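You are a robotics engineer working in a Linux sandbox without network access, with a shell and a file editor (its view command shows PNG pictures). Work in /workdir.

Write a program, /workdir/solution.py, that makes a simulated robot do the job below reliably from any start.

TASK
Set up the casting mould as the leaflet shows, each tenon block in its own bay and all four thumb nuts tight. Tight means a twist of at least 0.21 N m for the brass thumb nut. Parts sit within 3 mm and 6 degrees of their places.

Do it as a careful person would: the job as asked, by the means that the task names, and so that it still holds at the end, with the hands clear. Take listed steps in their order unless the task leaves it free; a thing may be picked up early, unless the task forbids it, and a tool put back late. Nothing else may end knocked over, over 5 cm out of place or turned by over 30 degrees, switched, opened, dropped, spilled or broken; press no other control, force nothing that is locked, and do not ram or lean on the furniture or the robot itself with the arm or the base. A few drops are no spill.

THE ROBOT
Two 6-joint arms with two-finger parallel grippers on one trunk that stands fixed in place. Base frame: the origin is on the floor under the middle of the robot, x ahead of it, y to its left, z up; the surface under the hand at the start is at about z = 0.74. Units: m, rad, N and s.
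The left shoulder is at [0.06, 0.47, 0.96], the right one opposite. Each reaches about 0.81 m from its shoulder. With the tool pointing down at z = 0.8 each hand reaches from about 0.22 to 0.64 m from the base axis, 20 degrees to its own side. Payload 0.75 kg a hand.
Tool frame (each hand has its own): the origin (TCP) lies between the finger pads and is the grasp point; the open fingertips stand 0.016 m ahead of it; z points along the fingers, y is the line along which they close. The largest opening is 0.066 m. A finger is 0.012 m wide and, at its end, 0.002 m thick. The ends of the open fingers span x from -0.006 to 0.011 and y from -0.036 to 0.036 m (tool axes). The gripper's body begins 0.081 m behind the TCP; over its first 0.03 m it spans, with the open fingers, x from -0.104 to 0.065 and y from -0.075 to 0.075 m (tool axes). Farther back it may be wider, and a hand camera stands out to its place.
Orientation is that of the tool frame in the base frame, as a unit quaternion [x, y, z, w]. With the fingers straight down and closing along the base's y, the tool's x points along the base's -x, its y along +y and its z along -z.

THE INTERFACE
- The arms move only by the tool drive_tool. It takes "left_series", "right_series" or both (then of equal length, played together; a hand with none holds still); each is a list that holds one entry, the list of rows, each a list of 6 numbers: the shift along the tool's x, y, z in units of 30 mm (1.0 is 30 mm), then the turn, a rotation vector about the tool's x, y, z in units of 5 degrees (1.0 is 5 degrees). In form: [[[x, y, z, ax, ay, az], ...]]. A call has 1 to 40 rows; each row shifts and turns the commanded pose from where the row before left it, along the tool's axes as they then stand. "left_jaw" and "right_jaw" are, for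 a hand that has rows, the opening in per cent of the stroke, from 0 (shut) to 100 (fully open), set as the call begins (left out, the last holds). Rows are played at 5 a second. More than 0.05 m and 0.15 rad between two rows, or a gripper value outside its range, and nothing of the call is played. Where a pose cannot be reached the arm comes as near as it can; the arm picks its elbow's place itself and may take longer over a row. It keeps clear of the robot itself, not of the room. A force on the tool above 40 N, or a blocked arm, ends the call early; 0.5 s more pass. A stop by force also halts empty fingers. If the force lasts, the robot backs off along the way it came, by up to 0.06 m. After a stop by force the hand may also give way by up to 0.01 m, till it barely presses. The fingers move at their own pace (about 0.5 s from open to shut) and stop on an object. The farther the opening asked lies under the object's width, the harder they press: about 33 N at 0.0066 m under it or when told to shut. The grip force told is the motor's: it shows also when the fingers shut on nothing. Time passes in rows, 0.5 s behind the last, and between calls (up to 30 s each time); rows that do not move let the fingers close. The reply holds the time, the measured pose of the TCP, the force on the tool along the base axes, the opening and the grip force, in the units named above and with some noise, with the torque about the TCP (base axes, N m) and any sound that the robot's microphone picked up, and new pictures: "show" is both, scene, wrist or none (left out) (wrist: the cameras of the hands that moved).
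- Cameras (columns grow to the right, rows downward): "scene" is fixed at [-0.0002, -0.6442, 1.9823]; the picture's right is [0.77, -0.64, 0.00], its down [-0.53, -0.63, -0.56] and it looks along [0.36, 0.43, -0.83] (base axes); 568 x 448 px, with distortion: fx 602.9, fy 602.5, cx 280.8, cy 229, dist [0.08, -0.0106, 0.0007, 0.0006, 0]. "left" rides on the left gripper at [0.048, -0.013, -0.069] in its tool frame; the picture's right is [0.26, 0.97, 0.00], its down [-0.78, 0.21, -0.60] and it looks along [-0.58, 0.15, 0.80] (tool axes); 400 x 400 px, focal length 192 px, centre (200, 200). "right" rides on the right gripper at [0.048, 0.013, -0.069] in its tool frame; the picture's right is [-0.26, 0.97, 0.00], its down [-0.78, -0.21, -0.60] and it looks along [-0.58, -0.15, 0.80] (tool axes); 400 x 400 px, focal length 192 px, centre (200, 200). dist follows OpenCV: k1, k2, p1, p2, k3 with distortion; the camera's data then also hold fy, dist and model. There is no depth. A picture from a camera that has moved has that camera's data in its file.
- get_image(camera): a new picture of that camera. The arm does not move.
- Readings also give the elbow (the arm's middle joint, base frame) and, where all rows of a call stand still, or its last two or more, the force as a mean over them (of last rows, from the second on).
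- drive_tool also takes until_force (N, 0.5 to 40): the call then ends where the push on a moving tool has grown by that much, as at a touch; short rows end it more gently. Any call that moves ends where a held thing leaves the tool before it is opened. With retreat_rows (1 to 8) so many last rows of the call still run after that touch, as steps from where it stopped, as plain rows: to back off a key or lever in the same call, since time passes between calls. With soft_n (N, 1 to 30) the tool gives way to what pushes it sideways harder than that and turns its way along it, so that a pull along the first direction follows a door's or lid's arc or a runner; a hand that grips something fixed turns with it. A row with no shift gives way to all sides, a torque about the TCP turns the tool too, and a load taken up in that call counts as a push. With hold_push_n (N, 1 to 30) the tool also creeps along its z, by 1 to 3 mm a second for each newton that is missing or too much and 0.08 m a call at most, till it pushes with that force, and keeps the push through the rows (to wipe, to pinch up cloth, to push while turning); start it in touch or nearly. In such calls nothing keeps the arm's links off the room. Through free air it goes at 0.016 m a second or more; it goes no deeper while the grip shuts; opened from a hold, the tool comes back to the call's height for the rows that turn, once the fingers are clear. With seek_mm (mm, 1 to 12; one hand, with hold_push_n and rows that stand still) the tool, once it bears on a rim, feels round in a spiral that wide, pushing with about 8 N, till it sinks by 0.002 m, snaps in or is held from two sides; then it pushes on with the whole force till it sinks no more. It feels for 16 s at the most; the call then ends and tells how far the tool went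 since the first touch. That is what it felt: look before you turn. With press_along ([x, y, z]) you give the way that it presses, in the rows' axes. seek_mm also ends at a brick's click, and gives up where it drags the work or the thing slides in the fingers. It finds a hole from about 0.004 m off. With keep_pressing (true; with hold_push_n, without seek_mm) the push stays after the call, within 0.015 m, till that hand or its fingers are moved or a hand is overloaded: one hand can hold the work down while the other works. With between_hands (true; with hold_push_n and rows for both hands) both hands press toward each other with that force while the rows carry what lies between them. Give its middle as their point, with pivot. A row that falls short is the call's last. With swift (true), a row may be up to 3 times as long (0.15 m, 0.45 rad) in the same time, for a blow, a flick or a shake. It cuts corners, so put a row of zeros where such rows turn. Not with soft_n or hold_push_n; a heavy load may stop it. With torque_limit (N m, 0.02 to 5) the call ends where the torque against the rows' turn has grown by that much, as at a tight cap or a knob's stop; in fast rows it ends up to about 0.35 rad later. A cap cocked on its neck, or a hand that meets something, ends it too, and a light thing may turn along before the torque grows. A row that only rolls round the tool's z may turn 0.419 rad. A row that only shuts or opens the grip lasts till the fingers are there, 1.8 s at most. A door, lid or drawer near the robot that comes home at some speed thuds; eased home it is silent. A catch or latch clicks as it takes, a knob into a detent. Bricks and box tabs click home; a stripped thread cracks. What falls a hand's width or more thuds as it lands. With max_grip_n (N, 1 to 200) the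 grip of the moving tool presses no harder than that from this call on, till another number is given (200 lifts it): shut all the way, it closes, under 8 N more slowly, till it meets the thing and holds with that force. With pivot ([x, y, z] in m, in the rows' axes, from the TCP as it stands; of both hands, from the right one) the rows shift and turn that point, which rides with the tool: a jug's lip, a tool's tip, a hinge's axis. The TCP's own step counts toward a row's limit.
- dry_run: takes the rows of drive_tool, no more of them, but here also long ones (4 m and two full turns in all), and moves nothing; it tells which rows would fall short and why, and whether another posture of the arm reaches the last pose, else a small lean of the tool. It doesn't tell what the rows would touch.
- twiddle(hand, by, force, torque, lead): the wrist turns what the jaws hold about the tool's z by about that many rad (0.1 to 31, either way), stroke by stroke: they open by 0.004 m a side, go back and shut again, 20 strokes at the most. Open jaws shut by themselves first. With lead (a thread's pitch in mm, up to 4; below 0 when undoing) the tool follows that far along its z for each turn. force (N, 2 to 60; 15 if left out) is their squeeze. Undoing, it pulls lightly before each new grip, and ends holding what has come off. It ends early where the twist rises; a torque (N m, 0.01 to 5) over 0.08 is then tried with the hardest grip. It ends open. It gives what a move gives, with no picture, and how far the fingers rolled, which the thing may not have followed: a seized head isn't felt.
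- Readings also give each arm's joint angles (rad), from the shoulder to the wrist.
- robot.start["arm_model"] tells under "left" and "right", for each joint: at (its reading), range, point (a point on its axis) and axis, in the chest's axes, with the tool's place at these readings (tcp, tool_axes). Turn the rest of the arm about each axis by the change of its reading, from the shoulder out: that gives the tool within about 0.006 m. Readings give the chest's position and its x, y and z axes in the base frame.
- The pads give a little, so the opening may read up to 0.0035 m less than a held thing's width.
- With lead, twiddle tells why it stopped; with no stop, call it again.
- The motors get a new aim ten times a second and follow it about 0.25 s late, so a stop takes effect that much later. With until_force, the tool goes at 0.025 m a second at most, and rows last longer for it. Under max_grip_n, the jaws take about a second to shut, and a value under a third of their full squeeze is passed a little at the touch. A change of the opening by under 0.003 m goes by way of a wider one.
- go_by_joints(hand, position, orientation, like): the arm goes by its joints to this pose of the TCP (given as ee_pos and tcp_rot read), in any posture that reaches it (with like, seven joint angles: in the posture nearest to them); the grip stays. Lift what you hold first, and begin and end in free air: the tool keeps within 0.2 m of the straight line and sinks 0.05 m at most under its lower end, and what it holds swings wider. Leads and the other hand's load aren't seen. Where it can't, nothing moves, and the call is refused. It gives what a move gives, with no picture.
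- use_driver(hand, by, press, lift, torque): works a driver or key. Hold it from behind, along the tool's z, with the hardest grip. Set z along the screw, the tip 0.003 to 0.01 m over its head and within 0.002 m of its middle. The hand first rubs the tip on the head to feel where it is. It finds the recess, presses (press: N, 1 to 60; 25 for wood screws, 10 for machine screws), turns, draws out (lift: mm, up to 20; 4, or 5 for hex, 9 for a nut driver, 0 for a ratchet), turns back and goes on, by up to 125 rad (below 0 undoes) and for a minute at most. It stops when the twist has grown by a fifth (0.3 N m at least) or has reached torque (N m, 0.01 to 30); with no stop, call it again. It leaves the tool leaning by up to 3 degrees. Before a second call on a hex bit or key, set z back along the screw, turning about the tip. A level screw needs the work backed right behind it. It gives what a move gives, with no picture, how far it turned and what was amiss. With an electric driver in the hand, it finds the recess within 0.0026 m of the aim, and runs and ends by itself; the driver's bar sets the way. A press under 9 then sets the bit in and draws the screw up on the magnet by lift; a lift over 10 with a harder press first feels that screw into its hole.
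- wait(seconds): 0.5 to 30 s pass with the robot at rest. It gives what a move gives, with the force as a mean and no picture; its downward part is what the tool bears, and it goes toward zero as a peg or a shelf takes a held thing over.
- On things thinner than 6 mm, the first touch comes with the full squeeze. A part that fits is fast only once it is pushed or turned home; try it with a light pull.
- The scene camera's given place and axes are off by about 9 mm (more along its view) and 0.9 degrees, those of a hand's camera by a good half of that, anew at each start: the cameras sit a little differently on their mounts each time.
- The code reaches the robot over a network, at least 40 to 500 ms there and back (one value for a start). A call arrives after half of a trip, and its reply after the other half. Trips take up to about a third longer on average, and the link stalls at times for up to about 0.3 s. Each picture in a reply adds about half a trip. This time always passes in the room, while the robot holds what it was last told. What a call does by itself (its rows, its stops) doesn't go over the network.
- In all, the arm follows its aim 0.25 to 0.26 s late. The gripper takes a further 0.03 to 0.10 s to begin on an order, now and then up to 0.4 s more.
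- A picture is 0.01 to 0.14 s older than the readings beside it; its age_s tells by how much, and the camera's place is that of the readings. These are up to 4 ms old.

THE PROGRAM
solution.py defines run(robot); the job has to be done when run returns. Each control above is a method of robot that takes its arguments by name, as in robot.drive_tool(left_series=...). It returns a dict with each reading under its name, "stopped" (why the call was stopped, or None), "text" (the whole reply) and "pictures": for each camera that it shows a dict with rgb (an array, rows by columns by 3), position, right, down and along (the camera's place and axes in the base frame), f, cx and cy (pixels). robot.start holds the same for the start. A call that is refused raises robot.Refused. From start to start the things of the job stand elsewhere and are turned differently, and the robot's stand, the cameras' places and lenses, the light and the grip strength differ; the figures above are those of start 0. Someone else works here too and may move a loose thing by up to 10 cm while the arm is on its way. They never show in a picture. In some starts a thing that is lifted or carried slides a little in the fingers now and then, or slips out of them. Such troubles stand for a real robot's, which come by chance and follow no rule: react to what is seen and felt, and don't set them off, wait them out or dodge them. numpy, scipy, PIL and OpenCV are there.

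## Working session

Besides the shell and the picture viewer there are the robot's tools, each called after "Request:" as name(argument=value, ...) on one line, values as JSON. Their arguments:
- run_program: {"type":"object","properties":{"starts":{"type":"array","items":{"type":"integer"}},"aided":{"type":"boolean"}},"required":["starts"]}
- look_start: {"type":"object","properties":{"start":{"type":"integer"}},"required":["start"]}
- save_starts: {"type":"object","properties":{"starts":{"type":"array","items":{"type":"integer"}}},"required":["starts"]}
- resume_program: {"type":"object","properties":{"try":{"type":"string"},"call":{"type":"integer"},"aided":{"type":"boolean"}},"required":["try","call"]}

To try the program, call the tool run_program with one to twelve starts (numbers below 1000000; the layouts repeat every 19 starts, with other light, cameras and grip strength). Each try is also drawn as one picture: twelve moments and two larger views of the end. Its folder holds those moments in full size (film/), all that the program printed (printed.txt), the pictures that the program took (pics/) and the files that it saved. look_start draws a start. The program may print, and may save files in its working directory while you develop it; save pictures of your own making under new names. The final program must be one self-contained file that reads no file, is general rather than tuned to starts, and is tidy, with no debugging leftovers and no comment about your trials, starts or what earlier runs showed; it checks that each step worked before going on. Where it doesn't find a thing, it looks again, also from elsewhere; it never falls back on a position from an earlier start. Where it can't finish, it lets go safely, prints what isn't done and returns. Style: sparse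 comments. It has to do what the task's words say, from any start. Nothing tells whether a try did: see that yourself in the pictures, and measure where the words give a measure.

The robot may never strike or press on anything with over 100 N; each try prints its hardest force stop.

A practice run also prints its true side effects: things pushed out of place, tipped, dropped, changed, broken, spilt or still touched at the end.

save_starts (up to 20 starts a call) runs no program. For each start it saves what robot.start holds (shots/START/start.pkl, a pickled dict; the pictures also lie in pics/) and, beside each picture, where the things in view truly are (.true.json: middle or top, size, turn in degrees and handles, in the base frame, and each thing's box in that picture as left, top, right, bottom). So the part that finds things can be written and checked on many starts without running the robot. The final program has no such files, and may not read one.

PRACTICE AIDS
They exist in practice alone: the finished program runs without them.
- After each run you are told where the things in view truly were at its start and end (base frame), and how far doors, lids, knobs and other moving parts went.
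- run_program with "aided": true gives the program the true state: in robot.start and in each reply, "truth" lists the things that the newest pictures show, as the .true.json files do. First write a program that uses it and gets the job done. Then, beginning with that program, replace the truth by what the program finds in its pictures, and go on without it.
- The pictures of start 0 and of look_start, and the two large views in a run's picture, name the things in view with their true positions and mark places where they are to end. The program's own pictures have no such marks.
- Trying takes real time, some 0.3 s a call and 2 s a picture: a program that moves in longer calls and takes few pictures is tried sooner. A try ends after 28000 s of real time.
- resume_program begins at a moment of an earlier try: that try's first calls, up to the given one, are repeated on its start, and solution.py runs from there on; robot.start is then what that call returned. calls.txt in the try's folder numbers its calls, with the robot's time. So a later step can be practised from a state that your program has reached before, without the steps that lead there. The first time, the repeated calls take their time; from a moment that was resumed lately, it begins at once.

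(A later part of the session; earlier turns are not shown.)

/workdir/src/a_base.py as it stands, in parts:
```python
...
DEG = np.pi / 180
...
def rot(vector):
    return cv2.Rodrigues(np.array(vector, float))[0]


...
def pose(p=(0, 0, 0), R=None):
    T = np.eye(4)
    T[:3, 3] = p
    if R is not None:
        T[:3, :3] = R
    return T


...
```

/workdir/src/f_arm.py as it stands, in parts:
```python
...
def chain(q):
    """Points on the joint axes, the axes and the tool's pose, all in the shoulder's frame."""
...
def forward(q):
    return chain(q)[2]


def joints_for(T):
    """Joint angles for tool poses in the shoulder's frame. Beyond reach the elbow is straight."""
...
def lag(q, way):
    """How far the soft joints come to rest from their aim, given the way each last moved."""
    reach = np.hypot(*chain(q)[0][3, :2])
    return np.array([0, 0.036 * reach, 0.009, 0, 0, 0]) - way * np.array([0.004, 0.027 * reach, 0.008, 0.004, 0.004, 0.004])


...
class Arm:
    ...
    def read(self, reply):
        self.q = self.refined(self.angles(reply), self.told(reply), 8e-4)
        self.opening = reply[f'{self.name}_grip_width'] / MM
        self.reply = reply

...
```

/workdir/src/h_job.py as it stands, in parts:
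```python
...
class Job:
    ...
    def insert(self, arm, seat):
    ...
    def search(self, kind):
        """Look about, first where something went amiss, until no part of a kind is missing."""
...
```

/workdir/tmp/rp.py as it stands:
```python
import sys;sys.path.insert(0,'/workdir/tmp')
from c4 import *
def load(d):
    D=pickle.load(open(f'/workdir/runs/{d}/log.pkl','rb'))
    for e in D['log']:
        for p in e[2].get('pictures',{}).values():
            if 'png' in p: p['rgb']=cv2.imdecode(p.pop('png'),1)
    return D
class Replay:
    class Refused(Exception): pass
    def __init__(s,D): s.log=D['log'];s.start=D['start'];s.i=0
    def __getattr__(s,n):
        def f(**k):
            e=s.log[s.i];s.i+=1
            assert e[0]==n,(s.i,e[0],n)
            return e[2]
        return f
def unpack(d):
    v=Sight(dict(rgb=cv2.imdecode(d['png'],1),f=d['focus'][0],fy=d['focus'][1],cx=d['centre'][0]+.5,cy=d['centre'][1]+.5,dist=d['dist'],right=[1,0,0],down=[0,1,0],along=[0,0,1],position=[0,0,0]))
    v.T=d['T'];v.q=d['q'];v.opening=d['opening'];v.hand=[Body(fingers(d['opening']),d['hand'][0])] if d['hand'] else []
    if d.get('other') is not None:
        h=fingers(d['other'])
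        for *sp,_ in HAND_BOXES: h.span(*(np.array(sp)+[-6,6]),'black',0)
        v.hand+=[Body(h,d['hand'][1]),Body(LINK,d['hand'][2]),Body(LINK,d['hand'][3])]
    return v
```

```bash
cd /workdir; cat tmp/tr.sh tmp/lk.py; tmp/tr.sh 027_start20 252 426 170
```

```text
#!/bin/bash
# tr.sh run from to
awk -v a=$2 -v b=$3 '$1+0>=a && $1+0<=b' /workdir/runs/$1/trace.txt | sed 's/, /,/g; s/ t[0-9]* / /; s/\.0,/,/g; s/\.0\]/]/g' | cut -c1-${4:-190}
import sys;sys.path.insert(0,'/workdir/tmp')
from rp import *
def looks(d): return pickle.load(open(f'/workdir/runs/{d}/log.pkl','rb'))['looks']
def restore(L):
    v=unpack(L['view']);LEAFLET.T=L['leaflet'];PLATE.T[:]=L.get('plate',np.eye(4));parts=[Part(KINDS[k],T) for k,T,s in L['parts']]
    held=Part(KINDS[L['held'][0]],L['held'][1]) if L['held'] else None
    return v,parts,held
def pic(L,scale=1.6,over=True,crop=None):
    v,parts,held=restore(L);B=parts+([held] if held else [])
    return draw(v,(B+LANDMARKS) if over else [Body(Shape().box((0,0,-900),(1,1,1),'none'))],FURNITURE+B+v.hand,scale,crop=crop)
if __name__=='__main__':
    Ls=looks(sys.argv[1]);ims=[]
    for a in sys.argv[2:]:
        im=pic(Ls[int(a.rstrip('r'))],over=not a.endswith('r'));cv2.putText(im,a,(5,20),0,.7,(0,255,255),2);ims.append(im)
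    while len(ims)%3 and len(ims)>3: ims.append(0*ims[0])
    cv2.imwrite('/workdir/tmp/o.png',np.vstack([np.hstack(ims[i:i+3]) for i in range(0,len(ims),3)]))
253  look#63 cam [0.57,0.45] dr [0.1,0.1] pl [-0.2,-0.3,-0.1] held[0.54,0.54,0.55][0.49,0.49,0.5] [-0.6,-0,0.1][0.2,-0.7,0.1] at [-23.4,-0.5,67.4] w9.1
253   in [15.6,15.6,17.6,17.6]
258  look#65 cam [0.58,0.46] dr [0.7,0.3] pl [-0.3,-0.2,-0]
258  SEATED bay wall at (-23,0) mm on the plate [0.79,0.54][0.85,0.57] 
258 SNAP bay wall at (-69,0) mm on the plate
258 plan bay wall [-8,255,21] tilt0 left c0.2 lean10 [0,-0,7] direct
260  look#67 cam [0.48] dr [0.2] pl [-0.2,0.4,-0]
260  confirm True fit0.63 [-0.1,0.1,-0][0,0.1,-0]
263  land [1.3,1.6,0.8]
267  look#68 cam [0.63] dr [0.2] pl [-0.2,0.4,-0] held[0.42,0.41,0.52][0.46,0.46,0.56] [-0.6,-0.2,-5.6][-1.3,3.7,-0.7] at [-10.5,259.1,69.8] w8.9
267  taken [0.6,-0.2,-5.2][-1.3,3.5,-0.7]
267 insert bay wall at (-69,0) mm on the plate
270  watch 2 [-267,-61,201]
272  look#69 cam [0.57,0.47] dr [1.2,0.2] pl [0.8,-0.4,-0.1] held[0.45,0.44,0.44][0.42,0.41,0.42] [-0.6,-0,0.1][-0.1,0.3,0] at [-69.3,-2.8,103.2] w8.9
272   sunk [-18.3,-18.2,-20.2,-20.1]
272   slots [-68.2,-0.3] -0.09 ['[0.1,-0.1,0][-0,0,0.1]','[-0,0,-0][-0.1,-0,-0]']
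275  land [4.5,2.4,1.3]
276   peck 1 [0.1,0.7,-8.7][-0.2,0.3,0.5]
278  look#71 cam [0.43,0.46] dr [1.8,0.2] pl [1.3,-0.3,-0.1] held[0.46,0.44,0.44][0.43,0.42,0.42] [0.2,0.1,-0.2][0.1,-1.4,-0.7] at [-69.3,1.1,76.1] w8.9
278   sunk [5.8,5.7,10,9.9]
281  look#73 cam [0.36,0.46] dr [1.4,0.1] pl [1.3,-0.2,0] held[0.36,0.45,0.46][0.35,0.44,0.45] [-0.5,0.1,-0.2][0,-8.7,0.1] at [-69.2,-2.2,69.3] w8.9
284  look#75 cam [0.57,0.47] dr [1.8,0.1] pl [1.4,-0.1,0.1] held[0.41,0.41,0.41][0.41,0.41,0.41] [-1,-0.1,-0.9][-0.1,-1.6,0.4] at [-74.1,-1.1,99.9] w8.9
284   slots [-67.9,-0.2] 0.10 ['[-0.2,-0.4,-0][0.1,-0,0.1]','[-0.2,0.4,-0][-0.2,-0,-0.1]']
287  land [1.7,4.7,1.4]
288   peck 2 [0.2,4.4,-14.3][0.5,0.4,0]
290  look#77 cam [0.43,0.48] dr [1.7,0.3] pl [1.5,-0.1,0.1] held[0.48,0.48,0.49][0.51,0.51,0.52] [0.3,-0.2,-0.2][0.1,2.1,0.3] at [-70.1,4.8,70.3] w8.9
290   sunk [17.5,17.5,9.8,9.7]
293  look#79 cam [0.41,0.45] dr [1.5,0.4] pl [1,0,0.1] held[0.48,0.5,0.52][0.51,0.52,0.54] [0.5,0.9,6.4][-0.4,-0.8,-0.6] at [-69.2,0.3,53] w8.9
293   in [30.9,30.9,31.1,31]
298  look#81 cam [0.57,0.48] dr [1.3,0.3] pl [1.3,0.2,0.2]
298  NOT SEATED bay wall at (-69,0) mm on the plate [0.44,0.74][0.52,0.82] [-0.6,1.6,3.5][-3.1,-2.2,-0.7] fit0.74
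298 SNAP bay wall at (-69,0) mm on the plate
298 plan bay wall [-68,2,46] tilt4 left c0.3 lean13 [-12,0,7] direct
300  look#83 cam [0.57] dr [0.3] pl [-0,0.3,-0.1]
300  confirm True fit0.77 [-0.8,7.7,14.3][7.3,-8.7,0.8]
300 plan bay wall [-69,9,61] tilt12 left c0.2 lean12 [0,-0,7] direct
303  look#84 cam [0.58] dr [0.2] pl [-0.1,0.4,-0]
303  confirm True fit0.71 [-1.3,-4.3,-12.1][-0.9,11,0.5]
305  land [2.4,0.6]
309  look#85 cam [0.57] dr [0.3] pl [-0.2,0.4,-0.1] held[0.59,0.58,0.64][0.64,0.63,0.69] [-0.2,0.5,-1.3][-1.5,0.4,-0.4] at [-71.6,8.3,92.8] w9.0
309  taken [1,0.5,-1][-1.5,0.3,-0.4]
309 insert bay wall at (-69,0) mm on the plate
311  watch 2 [-270,-59,205]
313  look#86 cam [0.56,0.44] dr [1.7,0.2] pl [1.5,0,0.1] held[0.35,0.42,0.44][0.34,0.42,0.43] [-2.8,0.2,1.8][1,-6.2,1.2] at [-65.9,-2.1,104.2] w9.0
313   sunk [-29.3,-29.4,-11.3,-11.4]
313   slots [-67.6,0.2] 0.22 ['[-0,-0.1,-0][-0.1,-0,0]','[-0.2,0.6,0][0.3,0,-0.2]']
315  land [2.2,1]
316   peck 1 [2,2.4,-7.2][-0.1,-0,0.1]
318  look#88 cam [0.49,0.45] dr [0.1,0.3] pl [1.5,0,0.1] held[0.54,0.54,0.53][0.58,0.58,0.57] [-0.4,0.1,0.3][-0.1,-0.6,0] at [-69.1,2.9,76.9] w8.9
318   sunk [6.2,6.2,8,8]
321  look#90 cam [0.49,0.47] dr [1.9,0.2] pl [1.6,-0.1,0] held[0.59,0.59,0.59][0.63,0.63,0.63] [0.2,0.1,1][0.5,-0.4,0] at [-65.6,-0.6,66.4] w8.9
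321   in [17.5,17.4,17.7,17.7]
326  look#92 cam [0.64,0.47] dr [1.7,0.2] pl [1.5,0.2,0.2]
326  NOT SEATED bay wall at (-69,0) mm on the plate [0.42,0.59][0.5,0.64] [0.9,-0.4,25.5][0.9,-1.4,1.2] fit0.59
326 SNAP bay wall at (-69,0) mm on the plate
326 plan bay wall [-67,-0,69] tilt2 left c0.2 lean9 [0,0,7] direct
328  look#94 cam [0.59] dr [0.3] pl [-0.1,0.3,-0.1]
328  confirm True fit0.52 [-0.6,-6.6,-20.5][-5.4,2,-0.6]
328 plan bay wall [-67,-7,48] tilt5 left c0.2 lean15 [-0,0,7] direct
330  look#95 cam [0.54] dr [0.1] pl [-0.3,-0.3,0.1]
330  confirm True fit0.62 [0.2,-0.4,-2.9][0.3,-0.1,0.1]
334  land [2.4,1.4,3.5,2.3]
338  look#96 cam [0.57] dr [0.1] pl [-0.3,0.2,0.2] held[0.52,0.51,0.64][0.47,0.46,0.59] [0,-0.2,-6.6][-1.5,5.6,-0.8] at [-66.7,-6.2,94.5] w8.9
338  taken [-0.9,-0.2,-7.2][-1.5,5.4,-0.8]
338 insert bay wall at (-69,0) mm on the plate
339  watch 2 [-270,-57,206]
341  look#97 cam [0.52,0.44] dr [1.6,0.3] pl [1.1,-0.2,0] held[0.43,0.44,0.48][0.4,0.4,0.44] [6.2,0.1,-2.7][-0.7,-0.9,0] at [-68.1,7.2,100.5] w8.9
341   sunk [-17.6,-17.5,-15.4,-15.3]
341   slots [-68,-0.3] 0.13 ['[-0,-0.3,0][0.3,0,0]','[-0.2,0.4,-0][0.3,-0,-0.1]']
343  land [2.6,1.1]
344   peck 1 [0.2,3.1,-8.2][0.1,-0.2,0]
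346  look#99 cam [0.39,0.45] dr [1.6,0.3] pl [1.1,-0.3,-0.1] held[0.5,0.5,0.5][0.47,0.47,0.47] [0,-0.1,-0.1][-0.1,0.5,0.1] at [-70.1,3.2,76.5] w8.9
346   sunk [8.4,8.5,6.4,6.5]
349  look#101 cam [0.36,0.46] dr [2,0.3] pl [1.5,0,0.1] held[0.52,0.52,0.52][0.48,0.48,0.49] [-0.7,-0.1,-0.3][0.1,0.5,-0.1] at [-69.5,0.6,67] w8.9
349   in [17.9,17.8,16.2,16.1]
354  look#103 cam [0.6,0.47] dr [1.9,0.3] pl [1.6,-0,0.1]
354  NOT SEATED bay wall at (-69,0) mm on the plate [0.4,0.55][0.47,0.59] [-3.7,3.1,26.7][-0.3,3.1,-0.6] fit0.55
354 SNAP bay wall at (-69,0) mm on the plate
354 plan bay wall [-71,3,70] tilt3 left c0.2 lean11 [0,-0,7] direct
356  look#105 cam [0.59] dr [0.3] pl [-0.1,0.2,-0.1]
356  confirm True fit0.45 [1,-1.2,-19.9][12.2,-1.7,0.3]
356 plan bay wall [-70,2,50] tilt12 left c0.3 lean8 [-0,0,7] direct
358  look#106 cam [0.59] dr [0.3] pl [-0.1,0,-0.1]
358  confirm True fit0.60 [0.3,4.1,-6.5][-11.9,-0.4,-0.6]
358 plan bay wall [-70,6,43] tilt1 left c0.3 lean10 [-12,0,7] direct
360  look#107 cam [0.55] dr [0.2] pl [-0.1,-0.5,-0.3]
360  confirm True fit0.72 [-0.1,-10.4,0.2][0,0.2,0]
362  land [1.4,0.7]
367  look#108 cam [0.68] dr [0.2] pl [-0.2,0.5,0.1] held[0.26,0.47,0.61][0.23,0.44,0.57] [-1.8,-0.5,-9.9][-1.6,3.5,-0.5] at [-72.9,-3.1,95.2] w9.3
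367  taken [0,-0.5,-11.6][-1.6,3.7,-0.5]
367 insert bay wall at (-69,0) mm on the plate
369  watch 2 [-280,-5,203]
371  look#109 cam [0.64,0.49] dr [2.5,0.1] pl [2.1,-0.2,0] held[0.44,0.44,0.45][0.4,0.4,0.41] [0.2,0.4,1.2][-0.4,-1.1,-0] at [-67.2,2.4,98.8] w9.3
371   sunk [-16.2,-16.2,-13.4,-13.4]
371   slots [-66.9,-0.1] -0.00 ['[-0.1,0.1,-0][0.1,-0,-0.1]','[-0,0.1,0][0.1,-0,0]']
374  land [3.4,1.3,1.3]
375   peck 1 [0.8,2.9,-10.1][0.1,0.2,0.3]
377  look#111 cam [0.49,0.48] dr [2.3,0.1] pl [2.1,-0.4,-0.1] held[0.43,0.43,0.45][0.42,0.42,0.43] [0,-0.3,-0.8][0.2,0.7,-0.3] at [-68.6,3.9,74.8] w9.3
377   sunk [10.5,10.4,7.9,7.8]
380  look#113 cam [0.52,0.49] dr [2.4,0.1] pl [2.1,-0.3,-0] held[0.49,0.49,0.5][0.47,0.47,0.48] [-0.2,-0.2,-1.2][0,0.8,-0.2] at [-69,0.3,65.2] w9.3
380   in [20.4,20.3,17.4,17.3]
385  look#115 cam [0.64,0.5] dr [2.4,0.2] pl [2.1,-0.3,0]
385  NOT SEATED bay wall at (-69,0) mm on the plate [0.49,0.49][0.56,0.53] [-1.2,0.1,0.1][0.3,-0.2,-1.4] fit0.49
385 SNAP bay wall at (-69,0) mm on the plate
385 plan bay wall [-68,-0,43] tilt0 left c0.3 lean10 [0,0,14] direct
387  look#117 cam [0.57] dr [0.4] pl [0.1,0.3,-0.1]
387  confirm True fit0.54 [-2.3,3.8,3.2][2.6,0.8,0.2]
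390  land [1.3,3.3,1.1]
394  look#118 cam [0.58] dr [0.2] pl [-0.1,0.3,-0.1] held[0.54,0.54,0.65][0.53,0.53,0.64] [-2,-0.2,-6.3][-1.5,5.1,-0.6] at [-71.1,4.3,95.6] w9.3
394  taken [-1.7,-0.2,-5.7][-1.5,5.1,-0.6]
394 insert bay wall at (-69,0) mm on the plate
395  watch 2 [-279,-4,203]
397  look#119 cam [0.53,0.48] dr [2.5,0.2] pl [2.1,-0.3,0.1] held[0.44,0.41,0.41][0.41,0.38,0.39] [0.1,-0,-0.1][-0.3,1.6,-0.1] at [-67.2,1.2,100.8] w9.3
397   sunk [-14,-14,-19.7,-19.7]
397   slots [-66.9,-0.3] 0.09 ['[0,-0,0][0.1,0,0]','[-0.1,0.2,-0][-0.1,-0,-0]']
400  land [2.5,1.7,1.2]
401   peck 1 [-0.3,0.8,-8.6][0.1,0.1,0]
403  look#121 cam [0.44,0.49] dr [2.5,0.2] pl [2.1,-0.3,-0] held[0.46,0.47,0.46][0.46,0.46,0.45] [0.6,0,0.3][0.3,-0.5,-0] at [-69.6,1.9,75.1] w9.3
403   sunk [8.5,8.4,9.4,9.3]
406  look#123 cam [0.43,0.5] dr [2.5,0.2] pl [2,-0.3,0] held[0.48,0.51,0.49][0.47,0.5,0.48] [-0.8,-0.4,-2][-0.1,0.7,-0] at [-68.1,0.2,69.1] w9.3
406   in [16,16,13.8,13.8]
411  look#125 cam [0.57,0.5] dr [2.6,0.2] pl [2.1,-0.6,-0]
411  SEATED bay wall at (-69,0) mm on the plate [0.65,0.53][0.71,0.57] 
411 SNAP clamp bar at (0,42) mm on the plate
411 plan clamp bar [15,-149,16] tilt0 right c2.7 lean50 [-45,-0,2] direct
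413  look#127 cam [0.32] dr [0.2] pl [2.1,-0.6,-0]
413  confirm True fit0.54 [0.3,-1,-0.2][-0,0,-0.4]
417  land [3,1.2,1.3,1.3]
419 TROUBLE the fingers did not get down round the clamp bar
419 recover
422  look#128 cam [0.48] dr [0.2] pl [-0.1,0.4,0.1]
425  look#129 cam [0.53] dr [0.3] pl [-0.2,-0.4,-0.1]
425  NOT SEATED end wall at (0,-83) mm on the plate [0.06,0.29,0.28][0.02,0.25,0.37] [18.8,-32.1,-24.2][91.3,0,0.1] fit0.28
425  NOT SEATED end wall at (0,83) mm on the plate [0.16,0.15,0.48][0.18,0.15,0.58] [-0.7,21.4,-9.9][-90.6,-0.5,0.5] fit0.48
425  NOT SEATED bay wall at (23,0) mm on the plate [0.72,0.77][0.75,0.8] [2.1,-0,0.1][0.8,0.3,-1.2] fit0.72
425 SNAP end wall at (0,-83) mm on the plate
425 plan end wall [-1,104,30] tilt89 left c17.6 lean26 [1,5,0] stop
```

```bash
cd /workdir/tmp; export OPENBLAS_NUM_THREADS=1; python3 lk.py 027_start20 71 73 77 79 81 125
```

```text
(no output)
```

View /workdir/tmp/o.png

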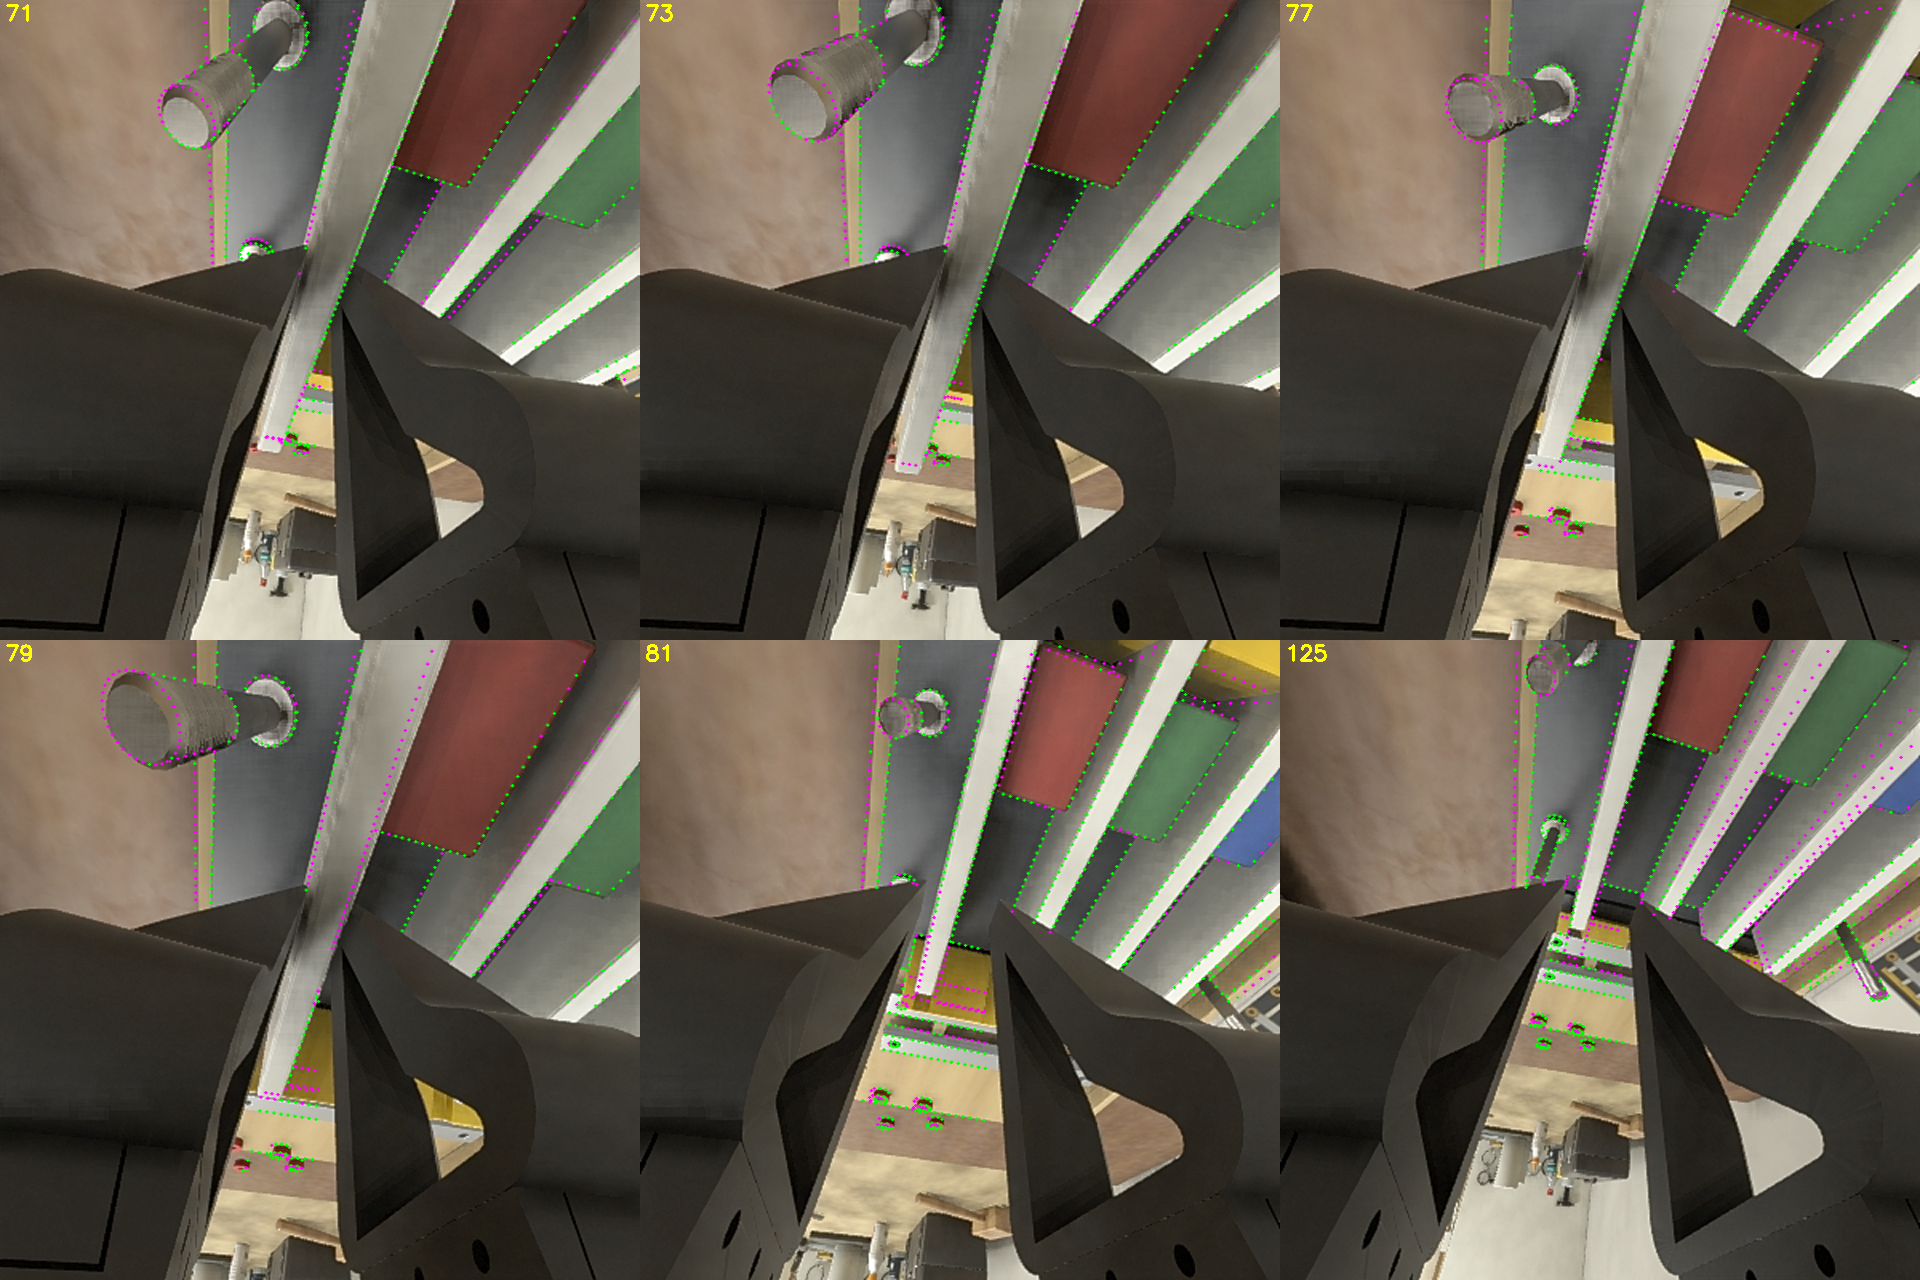

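```bash
cd /workdir/tmp; export OPENBLAS_NUM_THREADS=1; python3 lk.py 027_start20 72 74 76 78 80 82
```

```text
(no output)
```

View /workdir/tmp/o.png

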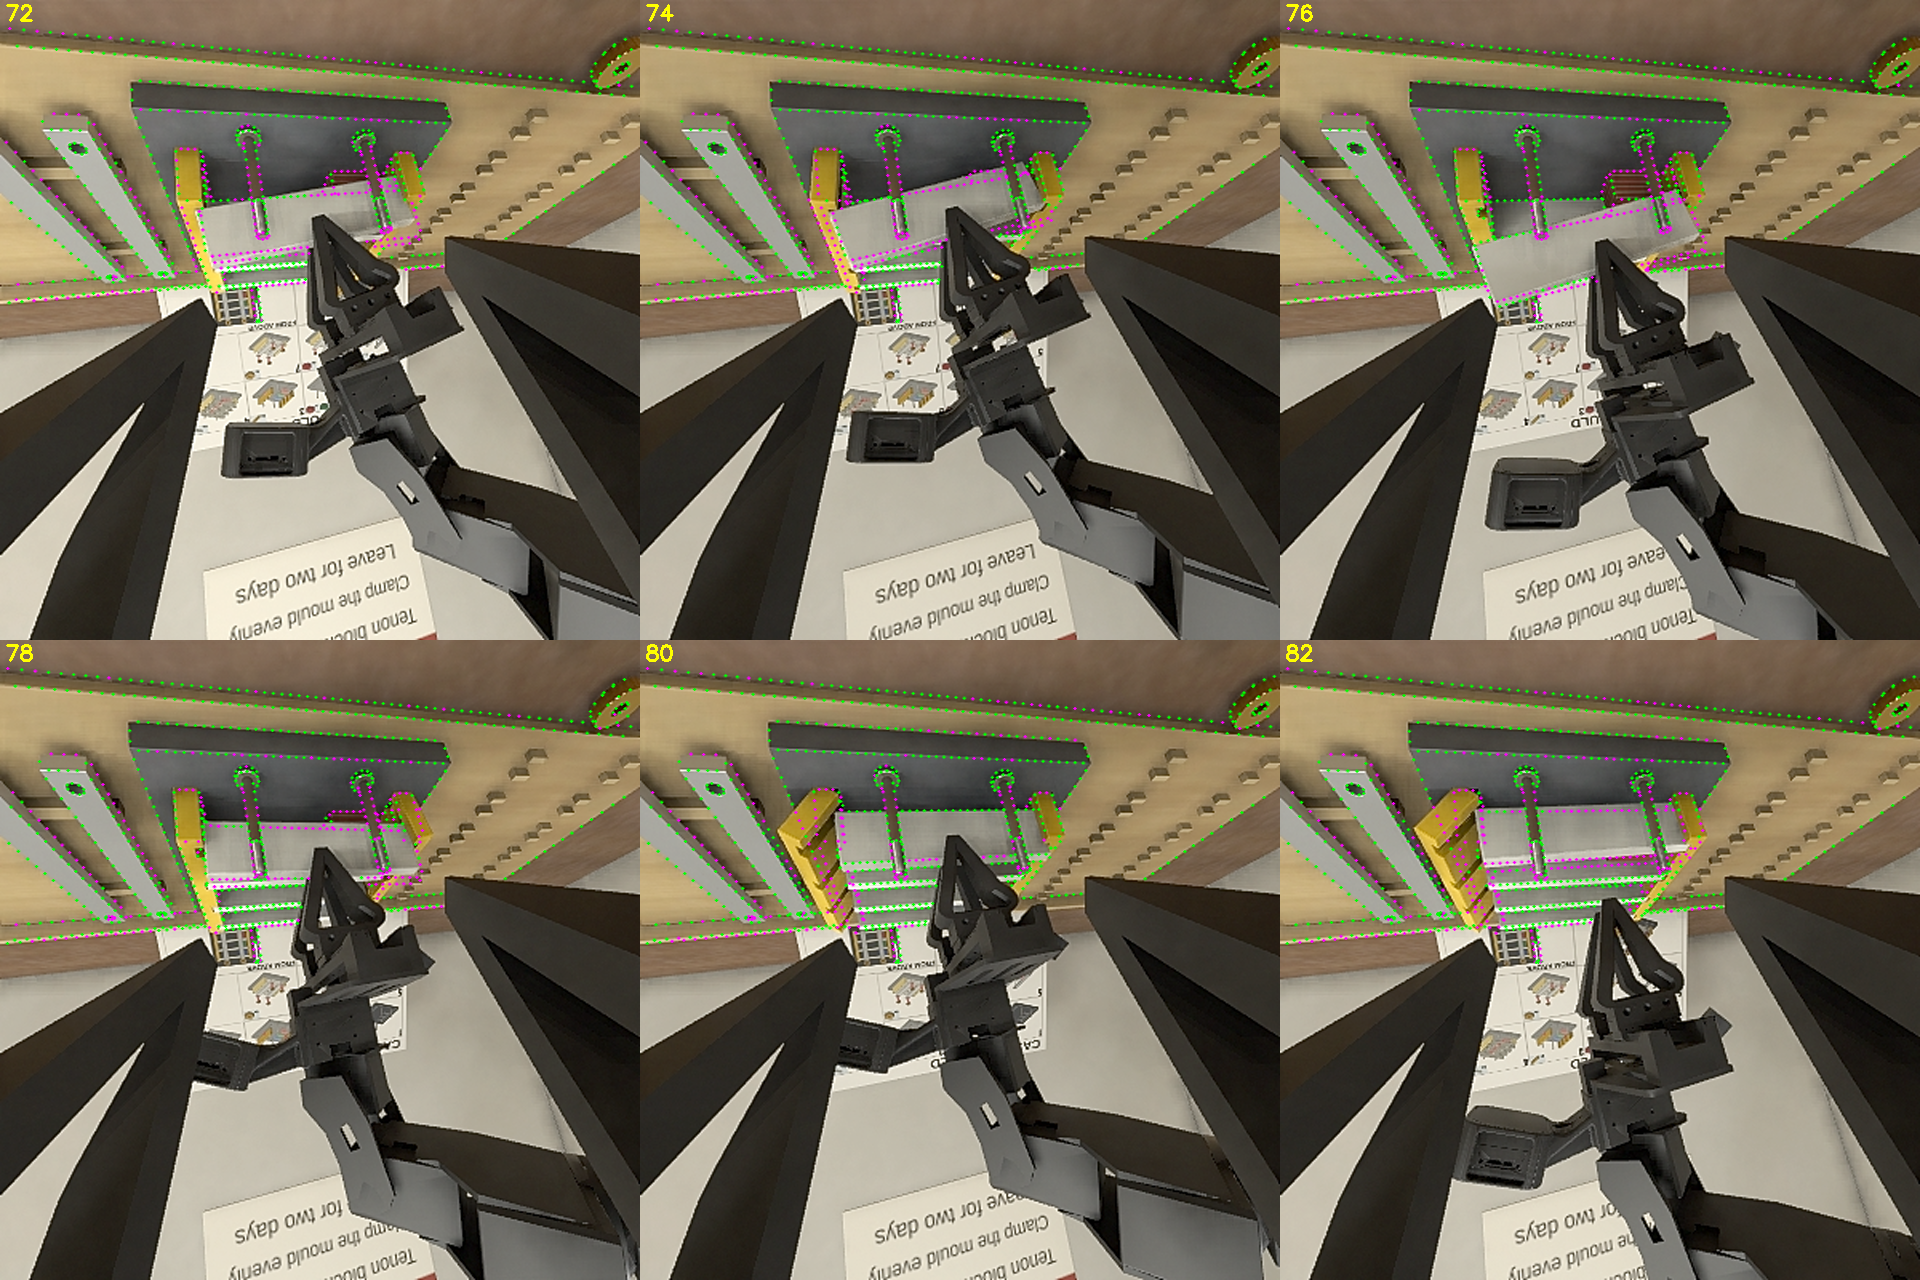

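```bash
cd /workdir; cat > tmp/pk.py <<'EOF'
import sys,re,glob,ast
import numpy as np
pat,kind=sys.argv[1],sys.argv[2]
from collections import defaultdict
D=defaultdict(list)
for f in sorted(glob.glob(f'/workdir/runs/{pat}/trace.txt')):
    seat=None;L=open(f).read().split('\n')
    for i,l in enumerate(L):
        m=re.search(r' insert (.*) mm',l)
        if m: seat=m[1]
        m=re.search(r'plan .* (left|right) c\S+ lean',l)
        if m: arm=m[1][0]
        m=re.search(r'peck (\d) (\[.*?\])(\[.*\])',l)
        if m and seat and kind in seat:
            at=re.search(r'at (\[.*?\]) w',L[i+1]);pl=re.search(r'pl (\[.*?\])',L[i+1]);su=re.search(r'sunk (\[.*\])',L[i+2])
            if not(at and su): continue
            s=ast.literal_eval(su[1]);a=ast.literal_eval(at[1]);p=ast.literal_eval(pl[1]);e=ast.literal_eval(m[2])
            nxt=[re.search(r'in (\[.*\])',x) for x in L[i+3:i+6] if '  in [' in x]
            y0=float(re.search(r', (-?\d+)\)',seat)[1])
            D[seat+arm].append('%s:%s y%.1f d%.0f/%.0f%s'%(re.search(r'start(\d+)',f)[1],m[1],a[1]-p[1]-y0,min(s),max(s),'>%.0f'%np.mean(ast.literal_eval(nxt[0][1])) if nxt else ' X'))
for k,v in D.items(): print(k,' | '.join(v))
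EOF
python3 tmp/pk.py '027_*' 'bay wall'; tmp/tr.sh 027_start31 225 345 150 | grep -v -E "land|watch|slots|confirm" | cut -c1-170 | tail -42
```

```text
bay wall at (69, 0)l 20:1 y2.8 d11/12>19 | 22:1 y-0.1 d5/6>12 | 23:1 y-2.7 d-1/5 X | 23:2 y-1.0 d-1/7 X | 23:3 y-1.4 d-2/-1 X | 23:0 y-2.9 d-1/8 X | 23:1 y-1.4 d5/7>9 | 25:1 y-1.3 d11/11>18 | 26:1 y0.0 d6/7>8 | 28:1 y0.1 d3/6>4 | 29:1 y-3.8 d-2/-0 X | 29:2 y-5.5 d-1/-0 X | 29:3 y-0.2 d6/6>15 | 30:1 y4.5 d-2/5 X | 30:2 y5.2 d6/7>14 | 31:1 y3.7 d6/6>16
bay wall at (23, 0)l 20:1 y2.8 d6/6>16 | 22:1 y-0.9 d6/6>12 | 23:1 y-2.1 d-0/1 X | 23:2 y-0.3 d-0/-0 X | 23:0 y-2.5 d1/2 X | 23:1 y-0.8 d9/10>15 | 25:1 y-1.2 d5/6>16 | 26:1 y0.3 d5/6>14 | 28:1 y-1.8 d6/8>16 | 29:1 y-0.3 d6/7>18 | 30:1 y5.3 d16/18>25 | 31:1 y5.2 d8/11>19
bay wall at (-23, 0)l 20:1 y4.5 d7/9>17 | 22:1 y3.2 d8/9>16 | 23:1 y1.5 d11/12>17 | 25:1 y0.7 d9/10>20 | 26:1 y0.5 d6/8>14 | 28:1 y0.4 d10/10>16 | 29:1 y-3.9 d0/6 X | 29:2 y-0.4 d8/8>17 | 30:1 y-0.9 d1/3 X | 30:2 y0.0 d5/6>15 | 31:1 y4.5 d7/9>19
bay wall at (-69, 0)l 20:1 y1.4 d6/10 X | 20:2 y4.9 d10/18>31 | 20:1 y2.9 d6/8>18 | 20:1 y3.5 d6/8>17 | 20:1 y4.3 d8/10>19 | 20:1 y2.2 d8/9>15 | 22:1 y2.3 d9/12>16 | 23:1 y2.1 d10/10>16 | 25:1 y0.9 d8/8>18 | 26:1 y0.6 d8/9>12 | 28:1 y-2.7 d-4/24 X | 28:2 y-0.1 d8/10>11 | 29:1 y-1.0 d-2/9 X | 29:2 y-1.7 d9/10>19 | 30:1 y-3.0 d6/7>17 | 31:1 y5.9 d7/8>17
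270 plan bay wall [-53,255,21] tilt0 left c0.1 lean0 [-0,0,7] direct
272  look#70 cam [0.48] dr [0.3] pl [-0.1,0.8,-0.2]
278  look#71 cam [0] dr [0] pl [-0.1,0.8,-0.2] held[0.31,0.29,0.3][0.37,0.36,0.37] [-0,0.9,-0.6][-0.4,0.2,0.3] at [-52.8,257.3,64.8] w9.3
278  taken [1.1,0.9,-0.2][-0.4,0.4,0.3]
278 insert bay wall at (-69,0) mm on the plate
283  look#72 cam [0.64,0.44] dr [1.6,0.2] pl [1.1,0.7,0.3] held[0.47,0.47,0.47][0.51,0.52,0.52] [-2,0.2,0.2][0.3,-0.6,0] at [-69.3,-3.3,105.1] w9.3
283   sunk [-21.5,-21.6,-20.7,-20.8]
287   peck 1 [0.6,2.4,-7.9][0.1,-0.1,-0.2]
289  look#74 cam [0.54,0.44] dr [0.4,0.3] pl [1.3,0.8,0.4] held[0.56,0.56,0.56][0.61,0.61,0.61] [1.8,0.1,-0.1][-0.2,0.2,-0.2] at [-69.1,6.7,76.5] w9.3
289   sunk [8,8.1,6.9,7]
292  look#76 cam [0.61,0.46] dr [1.9,0.3] pl [1.5,0.8,0.3] held[0.57,0.59,0.6][0.63,0.65,0.65] [-2.2,0,0.6][0.2,-0.1,0.2] at [-66.3,-3.3,67.4] w9.3
292   in [16,16.1,17.1,17.2]
297  look#78 cam [0.64,0.47] dr [1.9,0.2] pl [1.5,0.4,0.3]
297  SEATED bay wall at (-69,0) mm on the plate [0.67,0.56][0.75,0.61] 
297 SNAP clamp bar at (0,42) mm on the plate
297 plan clamp bar [-200,-17,-6] tilt0 left c0.1 lean10 [0,-0,1] direct
300  look#80 cam [0.5] dr [0.2] pl [1.5,0.4,0.3]
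307  look#81 cam [0.44] dr [0.2] pl [1.5,0.4,0.3] held[0.67,0.67,0.67][0.76,0.75,0.75] [-0.1,1.3,-0.4][0.1,-0.5,-0.1] at [-201,-11.9,33.9] w23.6
307  taken [0.8,1.3,-0.5][0.1,-0.7,-0.1]
307 insert clamp bar at (0,42) mm on the plate
311  look#82 cam [0,0.56] dr [1.5,0.2] pl [-0,-0.3,-0.2] held[0.49,0.49,0.49][0.51,0.51,0.51] [-1.1,-0.1,-0.2][-0.2,0.3,-0.2] at [3.3,41.8,126.6] w23.
311   sunk [-19.8,-19.5,-21.7,-21.4]
315   peck 1 [-2.9,0.5,-9.6][-0.3,-0.5,-0.5]
317  look#84 cam [0.47,0.58] dr [0.2,0.1] pl [-0.2,-0.1,-0.2] held[0.5,0.5,0.5][0.51,0.52,0.52] [0.2,-0.1,-0][-0.4,0.1,-0] at [-1.6,42.8,96.4] w23.6
317   sunk [8.6,8.6,10.6,10.6]
320  look#86 cam [0.5,0.56] dr [0.1,0.1] pl [-0.2,-0.2,-0.2] held[0.44,0.45,0.45][0.46,0.47,0.46] [0.4,-0,-0.2][-0,-0,0] at [-1.8,42.5,84] w23.6
323  look#88 cam [0.52,0.56] dr [0.2,0.2] pl [-0.1,-0.1,-0.2] held[0.44,0.44,0.44][0.45,0.45,0.45] [0.1,-0,-0.1][0,0,0] at [-0.3,40.7,72.4] w23.6
323   in [33.7,33.6,33.7,33.6]
328  look#90 cam [0.6,0.56] dr [0.2,0.2] pl [-0.1,-0.2,-0.2]
328  SEATED clamp bar at (0,42) mm on the plate [0.52,0.52][0.57,0.57] 
328 SNAP clamp bar at (0,-42) mm on the plate
328 plan clamp bar [15,-149,16] tilt0 right c1.5 lean40 [-15,-0,3] direct
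330  look#92 cam [0.31] dr [0.2] pl [-0.1,-0.2,-0.2]
336 TROUBLE the fingers did not get down round the clamp bar
336 recover
339  look#93 cam [0.58] dr [0.2] pl [-0.4,0.3,0.1]
342  look#94 cam [0.48] dr [0.1] pl [-0.2,0.2,-0.2]
342  NOT SEATED end wall at (0,-83) mm on the plate [0.09,0.26,0.55][0.04,0.23,0.61] [9.4,-35.8,-10.1][-90,0.2,0.2] fit0.55
342 SNAP end wall at (0,-83) mm on the plate
342 plan end wall [9,-119,30] tilt90 right c16.7 lean17 [2,-6,-0] stop
344  look#95 cam [0.5] dr [0.2] pl [-0.2,0.2,-0.2]
344 plan end wall [8,-109,27] tilt77 right c16.6 lean9 [-5,-6,0] stop
```

```bash
cd /workdir; cat tmp/rp.py | head -20; cat > tmp/fr.py <<'EOF'
import sys;sys.path.insert(0,'/workdir/tmp')
from rp import *
def series(d):
    L=pickle.load(open(f'/workdir/runs/{d}/log.pkl','rb'))['log'];out={}
    for ai,name in enumerate(('left','right')):
        signs=np.array([-1,1,1,-1,1,-1]) if name=='left' else np.ones(6);S=[]
        for i,(n,k,c,tag,A) in enumerate(L[:-1]):
            if n=='drive_tool' and f'{name}_series' in k:
                T=forward(A[ai][0]);aims=[]
                for r in k[f'{name}_series'][0]:
                    T=T@pose(np.array(r[:3])*.03,rot(np.array(r[3:])*5*DEG));aims.append(joints_for(T))
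                q=np.array(c[f'{name}_joint angles'])[[0,1,3,4,5,6]]*signs
                S.append((i+1,np.array(aims),q,c['stopped'],np.array(c[f'{name}_wrist_force']),c[f'{name}_grip_force']))
        out[name]=S
    return out
if __name__=='__main__':
    for s in range(20,32):
        pickle.dump(series(f'027_start{s}'),open(f'/workdir/tmp/ser{s}.pkl','wb'))
EOF
cd tmp; export OPENBLAS_NUM_THREADS=1; time python3 fr.py
```

```text
import sys;sys.path.insert(0,'/workdir/tmp')
from c4 import *
def load(d):
    D=pickle.load(open(f'/workdir/runs/{d}/log.pkl','rb'))
    for e in D['log']:
        for p in e[2].get('pictures',{}).values():
            if 'png' in p: p['rgb']=cv2.imdecode(p.pop('png'),1)
    return D
class Replay:
    class Refused(Exception): pass
    def __init__(s,D): s.log=D['log'];s.start=D['start'];s.i=0
    def __getattr__(s,n):
        def f(**k):
            e=s.log[s.i];s.i+=1
            assert e[0]==n,(s.i,e[0],n)
            return e[2]
        return f
def unpack(d):
    v=Sight(dict(rgb=cv2.imdecode(d['png'],1),f=d['focus'][0],fy=d['focus'][1],cx=d['centre'][0]+.5,cy=d['centre'][1]+.5,dist=d['dist'],right=[1,0,0],down=[0,1,0],along=[0,0,1],position=[0,0,0]))
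    v.T=d['T'];v.q=d['q'];v.opening=d['opening'];v.hand=[Body(fingers(d['opening']),d['hand'][0])] if d['hand'] else []
real	0m7.449s
user	0m6.435s
sys	0m0.796s
```

```bash
cd /workdir/tmp; cat > fr2.py <<'EOF'
import sys;sys.path.insert(0,'/workdir/tmp')
from rp import *
np.set_printoptions(suppress=True,linewidth=200,precision=1)
def data(S):
    R=[];x=None
    for i,aims,q,st,F,g in S:
        if x is None: x=q.copy();w=np.zeros(6)
        x0=x.copy();run=np.zeros(6)
        for a in aims:
            lo,hi=a+lag(a,np.ones(6)),a+lag(a,-np.ones(6));n=x.clip(lo,hi);d=n-x
            run=np.where(d*run<0,d,run+d);x=n
        x=q.copy()
        if not st: R.append((np.hypot(*chain(q)[0][3,:2]),q-aims[-1],run,q,np.abs(aims[-1]-aims[-2]) if len(aims)>1 else 0*q))
    return R
if __name__=='__main__':
  for s in (20,22,23,25,26,28,29,30,31):
    D=pickle.load(open(f'ser{s}.pkl','rb'))
    for name in D:
        R=data(D[name]);re=np.array([r[0] for r in R]);E=np.array([r[1] for r in R]);W=np.array([r[2] for r in R]);line=''
        for j in range(6):
            m=np.abs(W[:,j])>0.006;sc=re[m]/0.45 if j==1 else np.ones(m.sum())
            A=np.column_stack([sc,-np.sign(W[m,j])*sc]);y=E[m,j];w=np.ones(len(y))
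            for _ in range(8):
                p=np.linalg.lstsq(A*w[:,None],y*w,rcond=None)[0];r=y-A@p;w=1/np.sqrt(1+(r/0.002)**2)
            line+=' | %5.1f %4.1f ±%.1f'%(p[0]*1e3,p[1]*1e3,np.median(np.abs(r))*1.48e3)
        print(s,name[0],line)
  print('nominal',lag(np.array([0,.3,1.2,0,1,0]),np.zeros(6)))
EOF
export OPENBLAS_NUM_THREADS=1; python3 fr2.py
```

```text
20 l  |   2.5  0.9 ±4.8 |  22.6 13.0 ±6.1 |   5.6  9.4 ±12.1 |  -1.6  3.6 ±5.8 |  -1.7  4.3 ±7.5 |   2.9  2.8 ±7.4
20 r  |   2.4  0.5 ±3.5 |  21.1 15.0 ±4.7 |  11.2  7.5 ±9.6 |   0.5  1.6 ±2.9 |  -2.6  3.1 ±4.9 |   1.8  0.7 ±5.0
22 l  |  -4.8  4.5 ±2.7 |  16.9 15.9 ±7.7 |   1.5  7.8 ±12.7 |   0.0  5.2 ±7.2 |   7.3  4.4 ±8.2 |  -4.7  5.6 ±8.0
22 r  |  -3.5  3.0 ±3.7 |  12.8 15.4 ±7.2 |  20.8 16.6 ±17.4 |   0.2  1.3 ±5.1 |  -5.4  6.6 ±10.1 |  -2.9  1.1 ±9.9
23 l  |  -2.1  0.7 ±3.2 |  16.6 13.4 ±6.0 |  13.2  8.3 ±10.2 |   0.6  2.7 ±4.1 |  -0.4  3.1 ±7.0 |   0.1  2.4 ±6.2
23 r  |  -5.8  1.8 ±4.0 |  33.3 13.6 ±6.2 |  -6.3  2.4 ±8.8 |   0.1  4.8 ±6.0 |   6.6  3.6 ±6.4 |  -1.4  3.1 ±8.3
25 l  |   2.4  1.8 ±3.3 |  18.3 14.4 ±5.1 |   6.1  5.9 ±13.7 |  -2.4  4.0 ±4.7 |   0.3  4.6 ±7.2 |   3.3  4.6 ±5.9
25 r  |  -4.1  2.1 ±3.6 |  18.5 13.4 ±3.3 |   5.1  7.5 ±6.3 |   1.2  3.0 ±4.2 |   2.7  3.0 ±4.9 |  -3.1  2.7 ±4.1
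26 l  |  -5.8  2.5 ±5.1 |  13.6 14.4 ±8.6 |  16.0  9.4 ±15.3 |   3.5  2.5 ±5.9 |  -2.0  4.6 ±8.8 |  -2.0  1.7 ±8.8
26 r  |   0.7  1.3 ±4.3 |  25.3 13.0 ±9.5 |  -5.9  6.5 ±17.2 |  -5.1  4.6 ±7.8 |   6.9  2.5 ±11.7 |   9.5  4.7 ±9.9
28 l  |  -1.5  1.8 ±2.7 |  24.3 14.0 ±6.6 |   2.1  4.7 ±9.1 |   1.7  3.4 ±4.7 |  -0.6  2.6 ±7.8 |  -3.1  2.9 ±6.0
28 r  |  -4.0  2.3 ±3.8 |  27.0 13.8 ±6.6 |   4.3  5.1 ±7.7 |   0.8  2.3 ±3.6 |  -5.3  5.3 ±7.7 |  -3.8  2.7 ±4.7
29 l  |  -1.4  1.0 ±3.4 |  11.6 12.6 ±7.4 |  13.0  9.0 ±8.9 |   0.4  3.7 ±4.4 |   3.0  1.8 ±6.6 |   0.5  2.3 ±5.4
29 r  |  -0.2  1.1 ±3.0 |  25.8 13.7 ±5.6 |  -1.4  6.7 ±8.4 |  -0.9  2.4 ±3.8 |   5.5  3.4 ±6.0 |   0.5  2.5 ±5.0
30 l  |   0.5  1.2 ±2.5 |  17.7 13.8 ±4.3 |  10.1  8.0 ±9.4 |   0.3  2.0 ±4.4 |  -0.1  3.6 ±5.7 |   1.4  2.7 ±5.5
30 r  |   2.1  0.8 ±2.7 |  29.5 14.4 ±6.4 |   6.3  4.8 ±8.8 |   2.5  2.3 ±4.1 |  -4.6  4.1 ±7.2 |  -0.7  1.3 ±6.1
31 l  |   0.3  2.0 ±2.6 |  21.7 15.7 ±5.0 |  -2.1  5.1 ±5.7 |   2.8  4.4 ±7.0 |  11.1  1.6 ±4.5 |  -2.4  4.0 ±7.6
31 r  |   1.8  0.8 ±2.1 |  16.4 13.1 ±3.6 |   9.1  6.1 ±4.4 |  -0.7  2.9 ±2.6 |   2.2  2.7 ±4.2 |   0.8  2.8 ±4.4
nominal [0. 0. 0. 0. 0. 0.]
```

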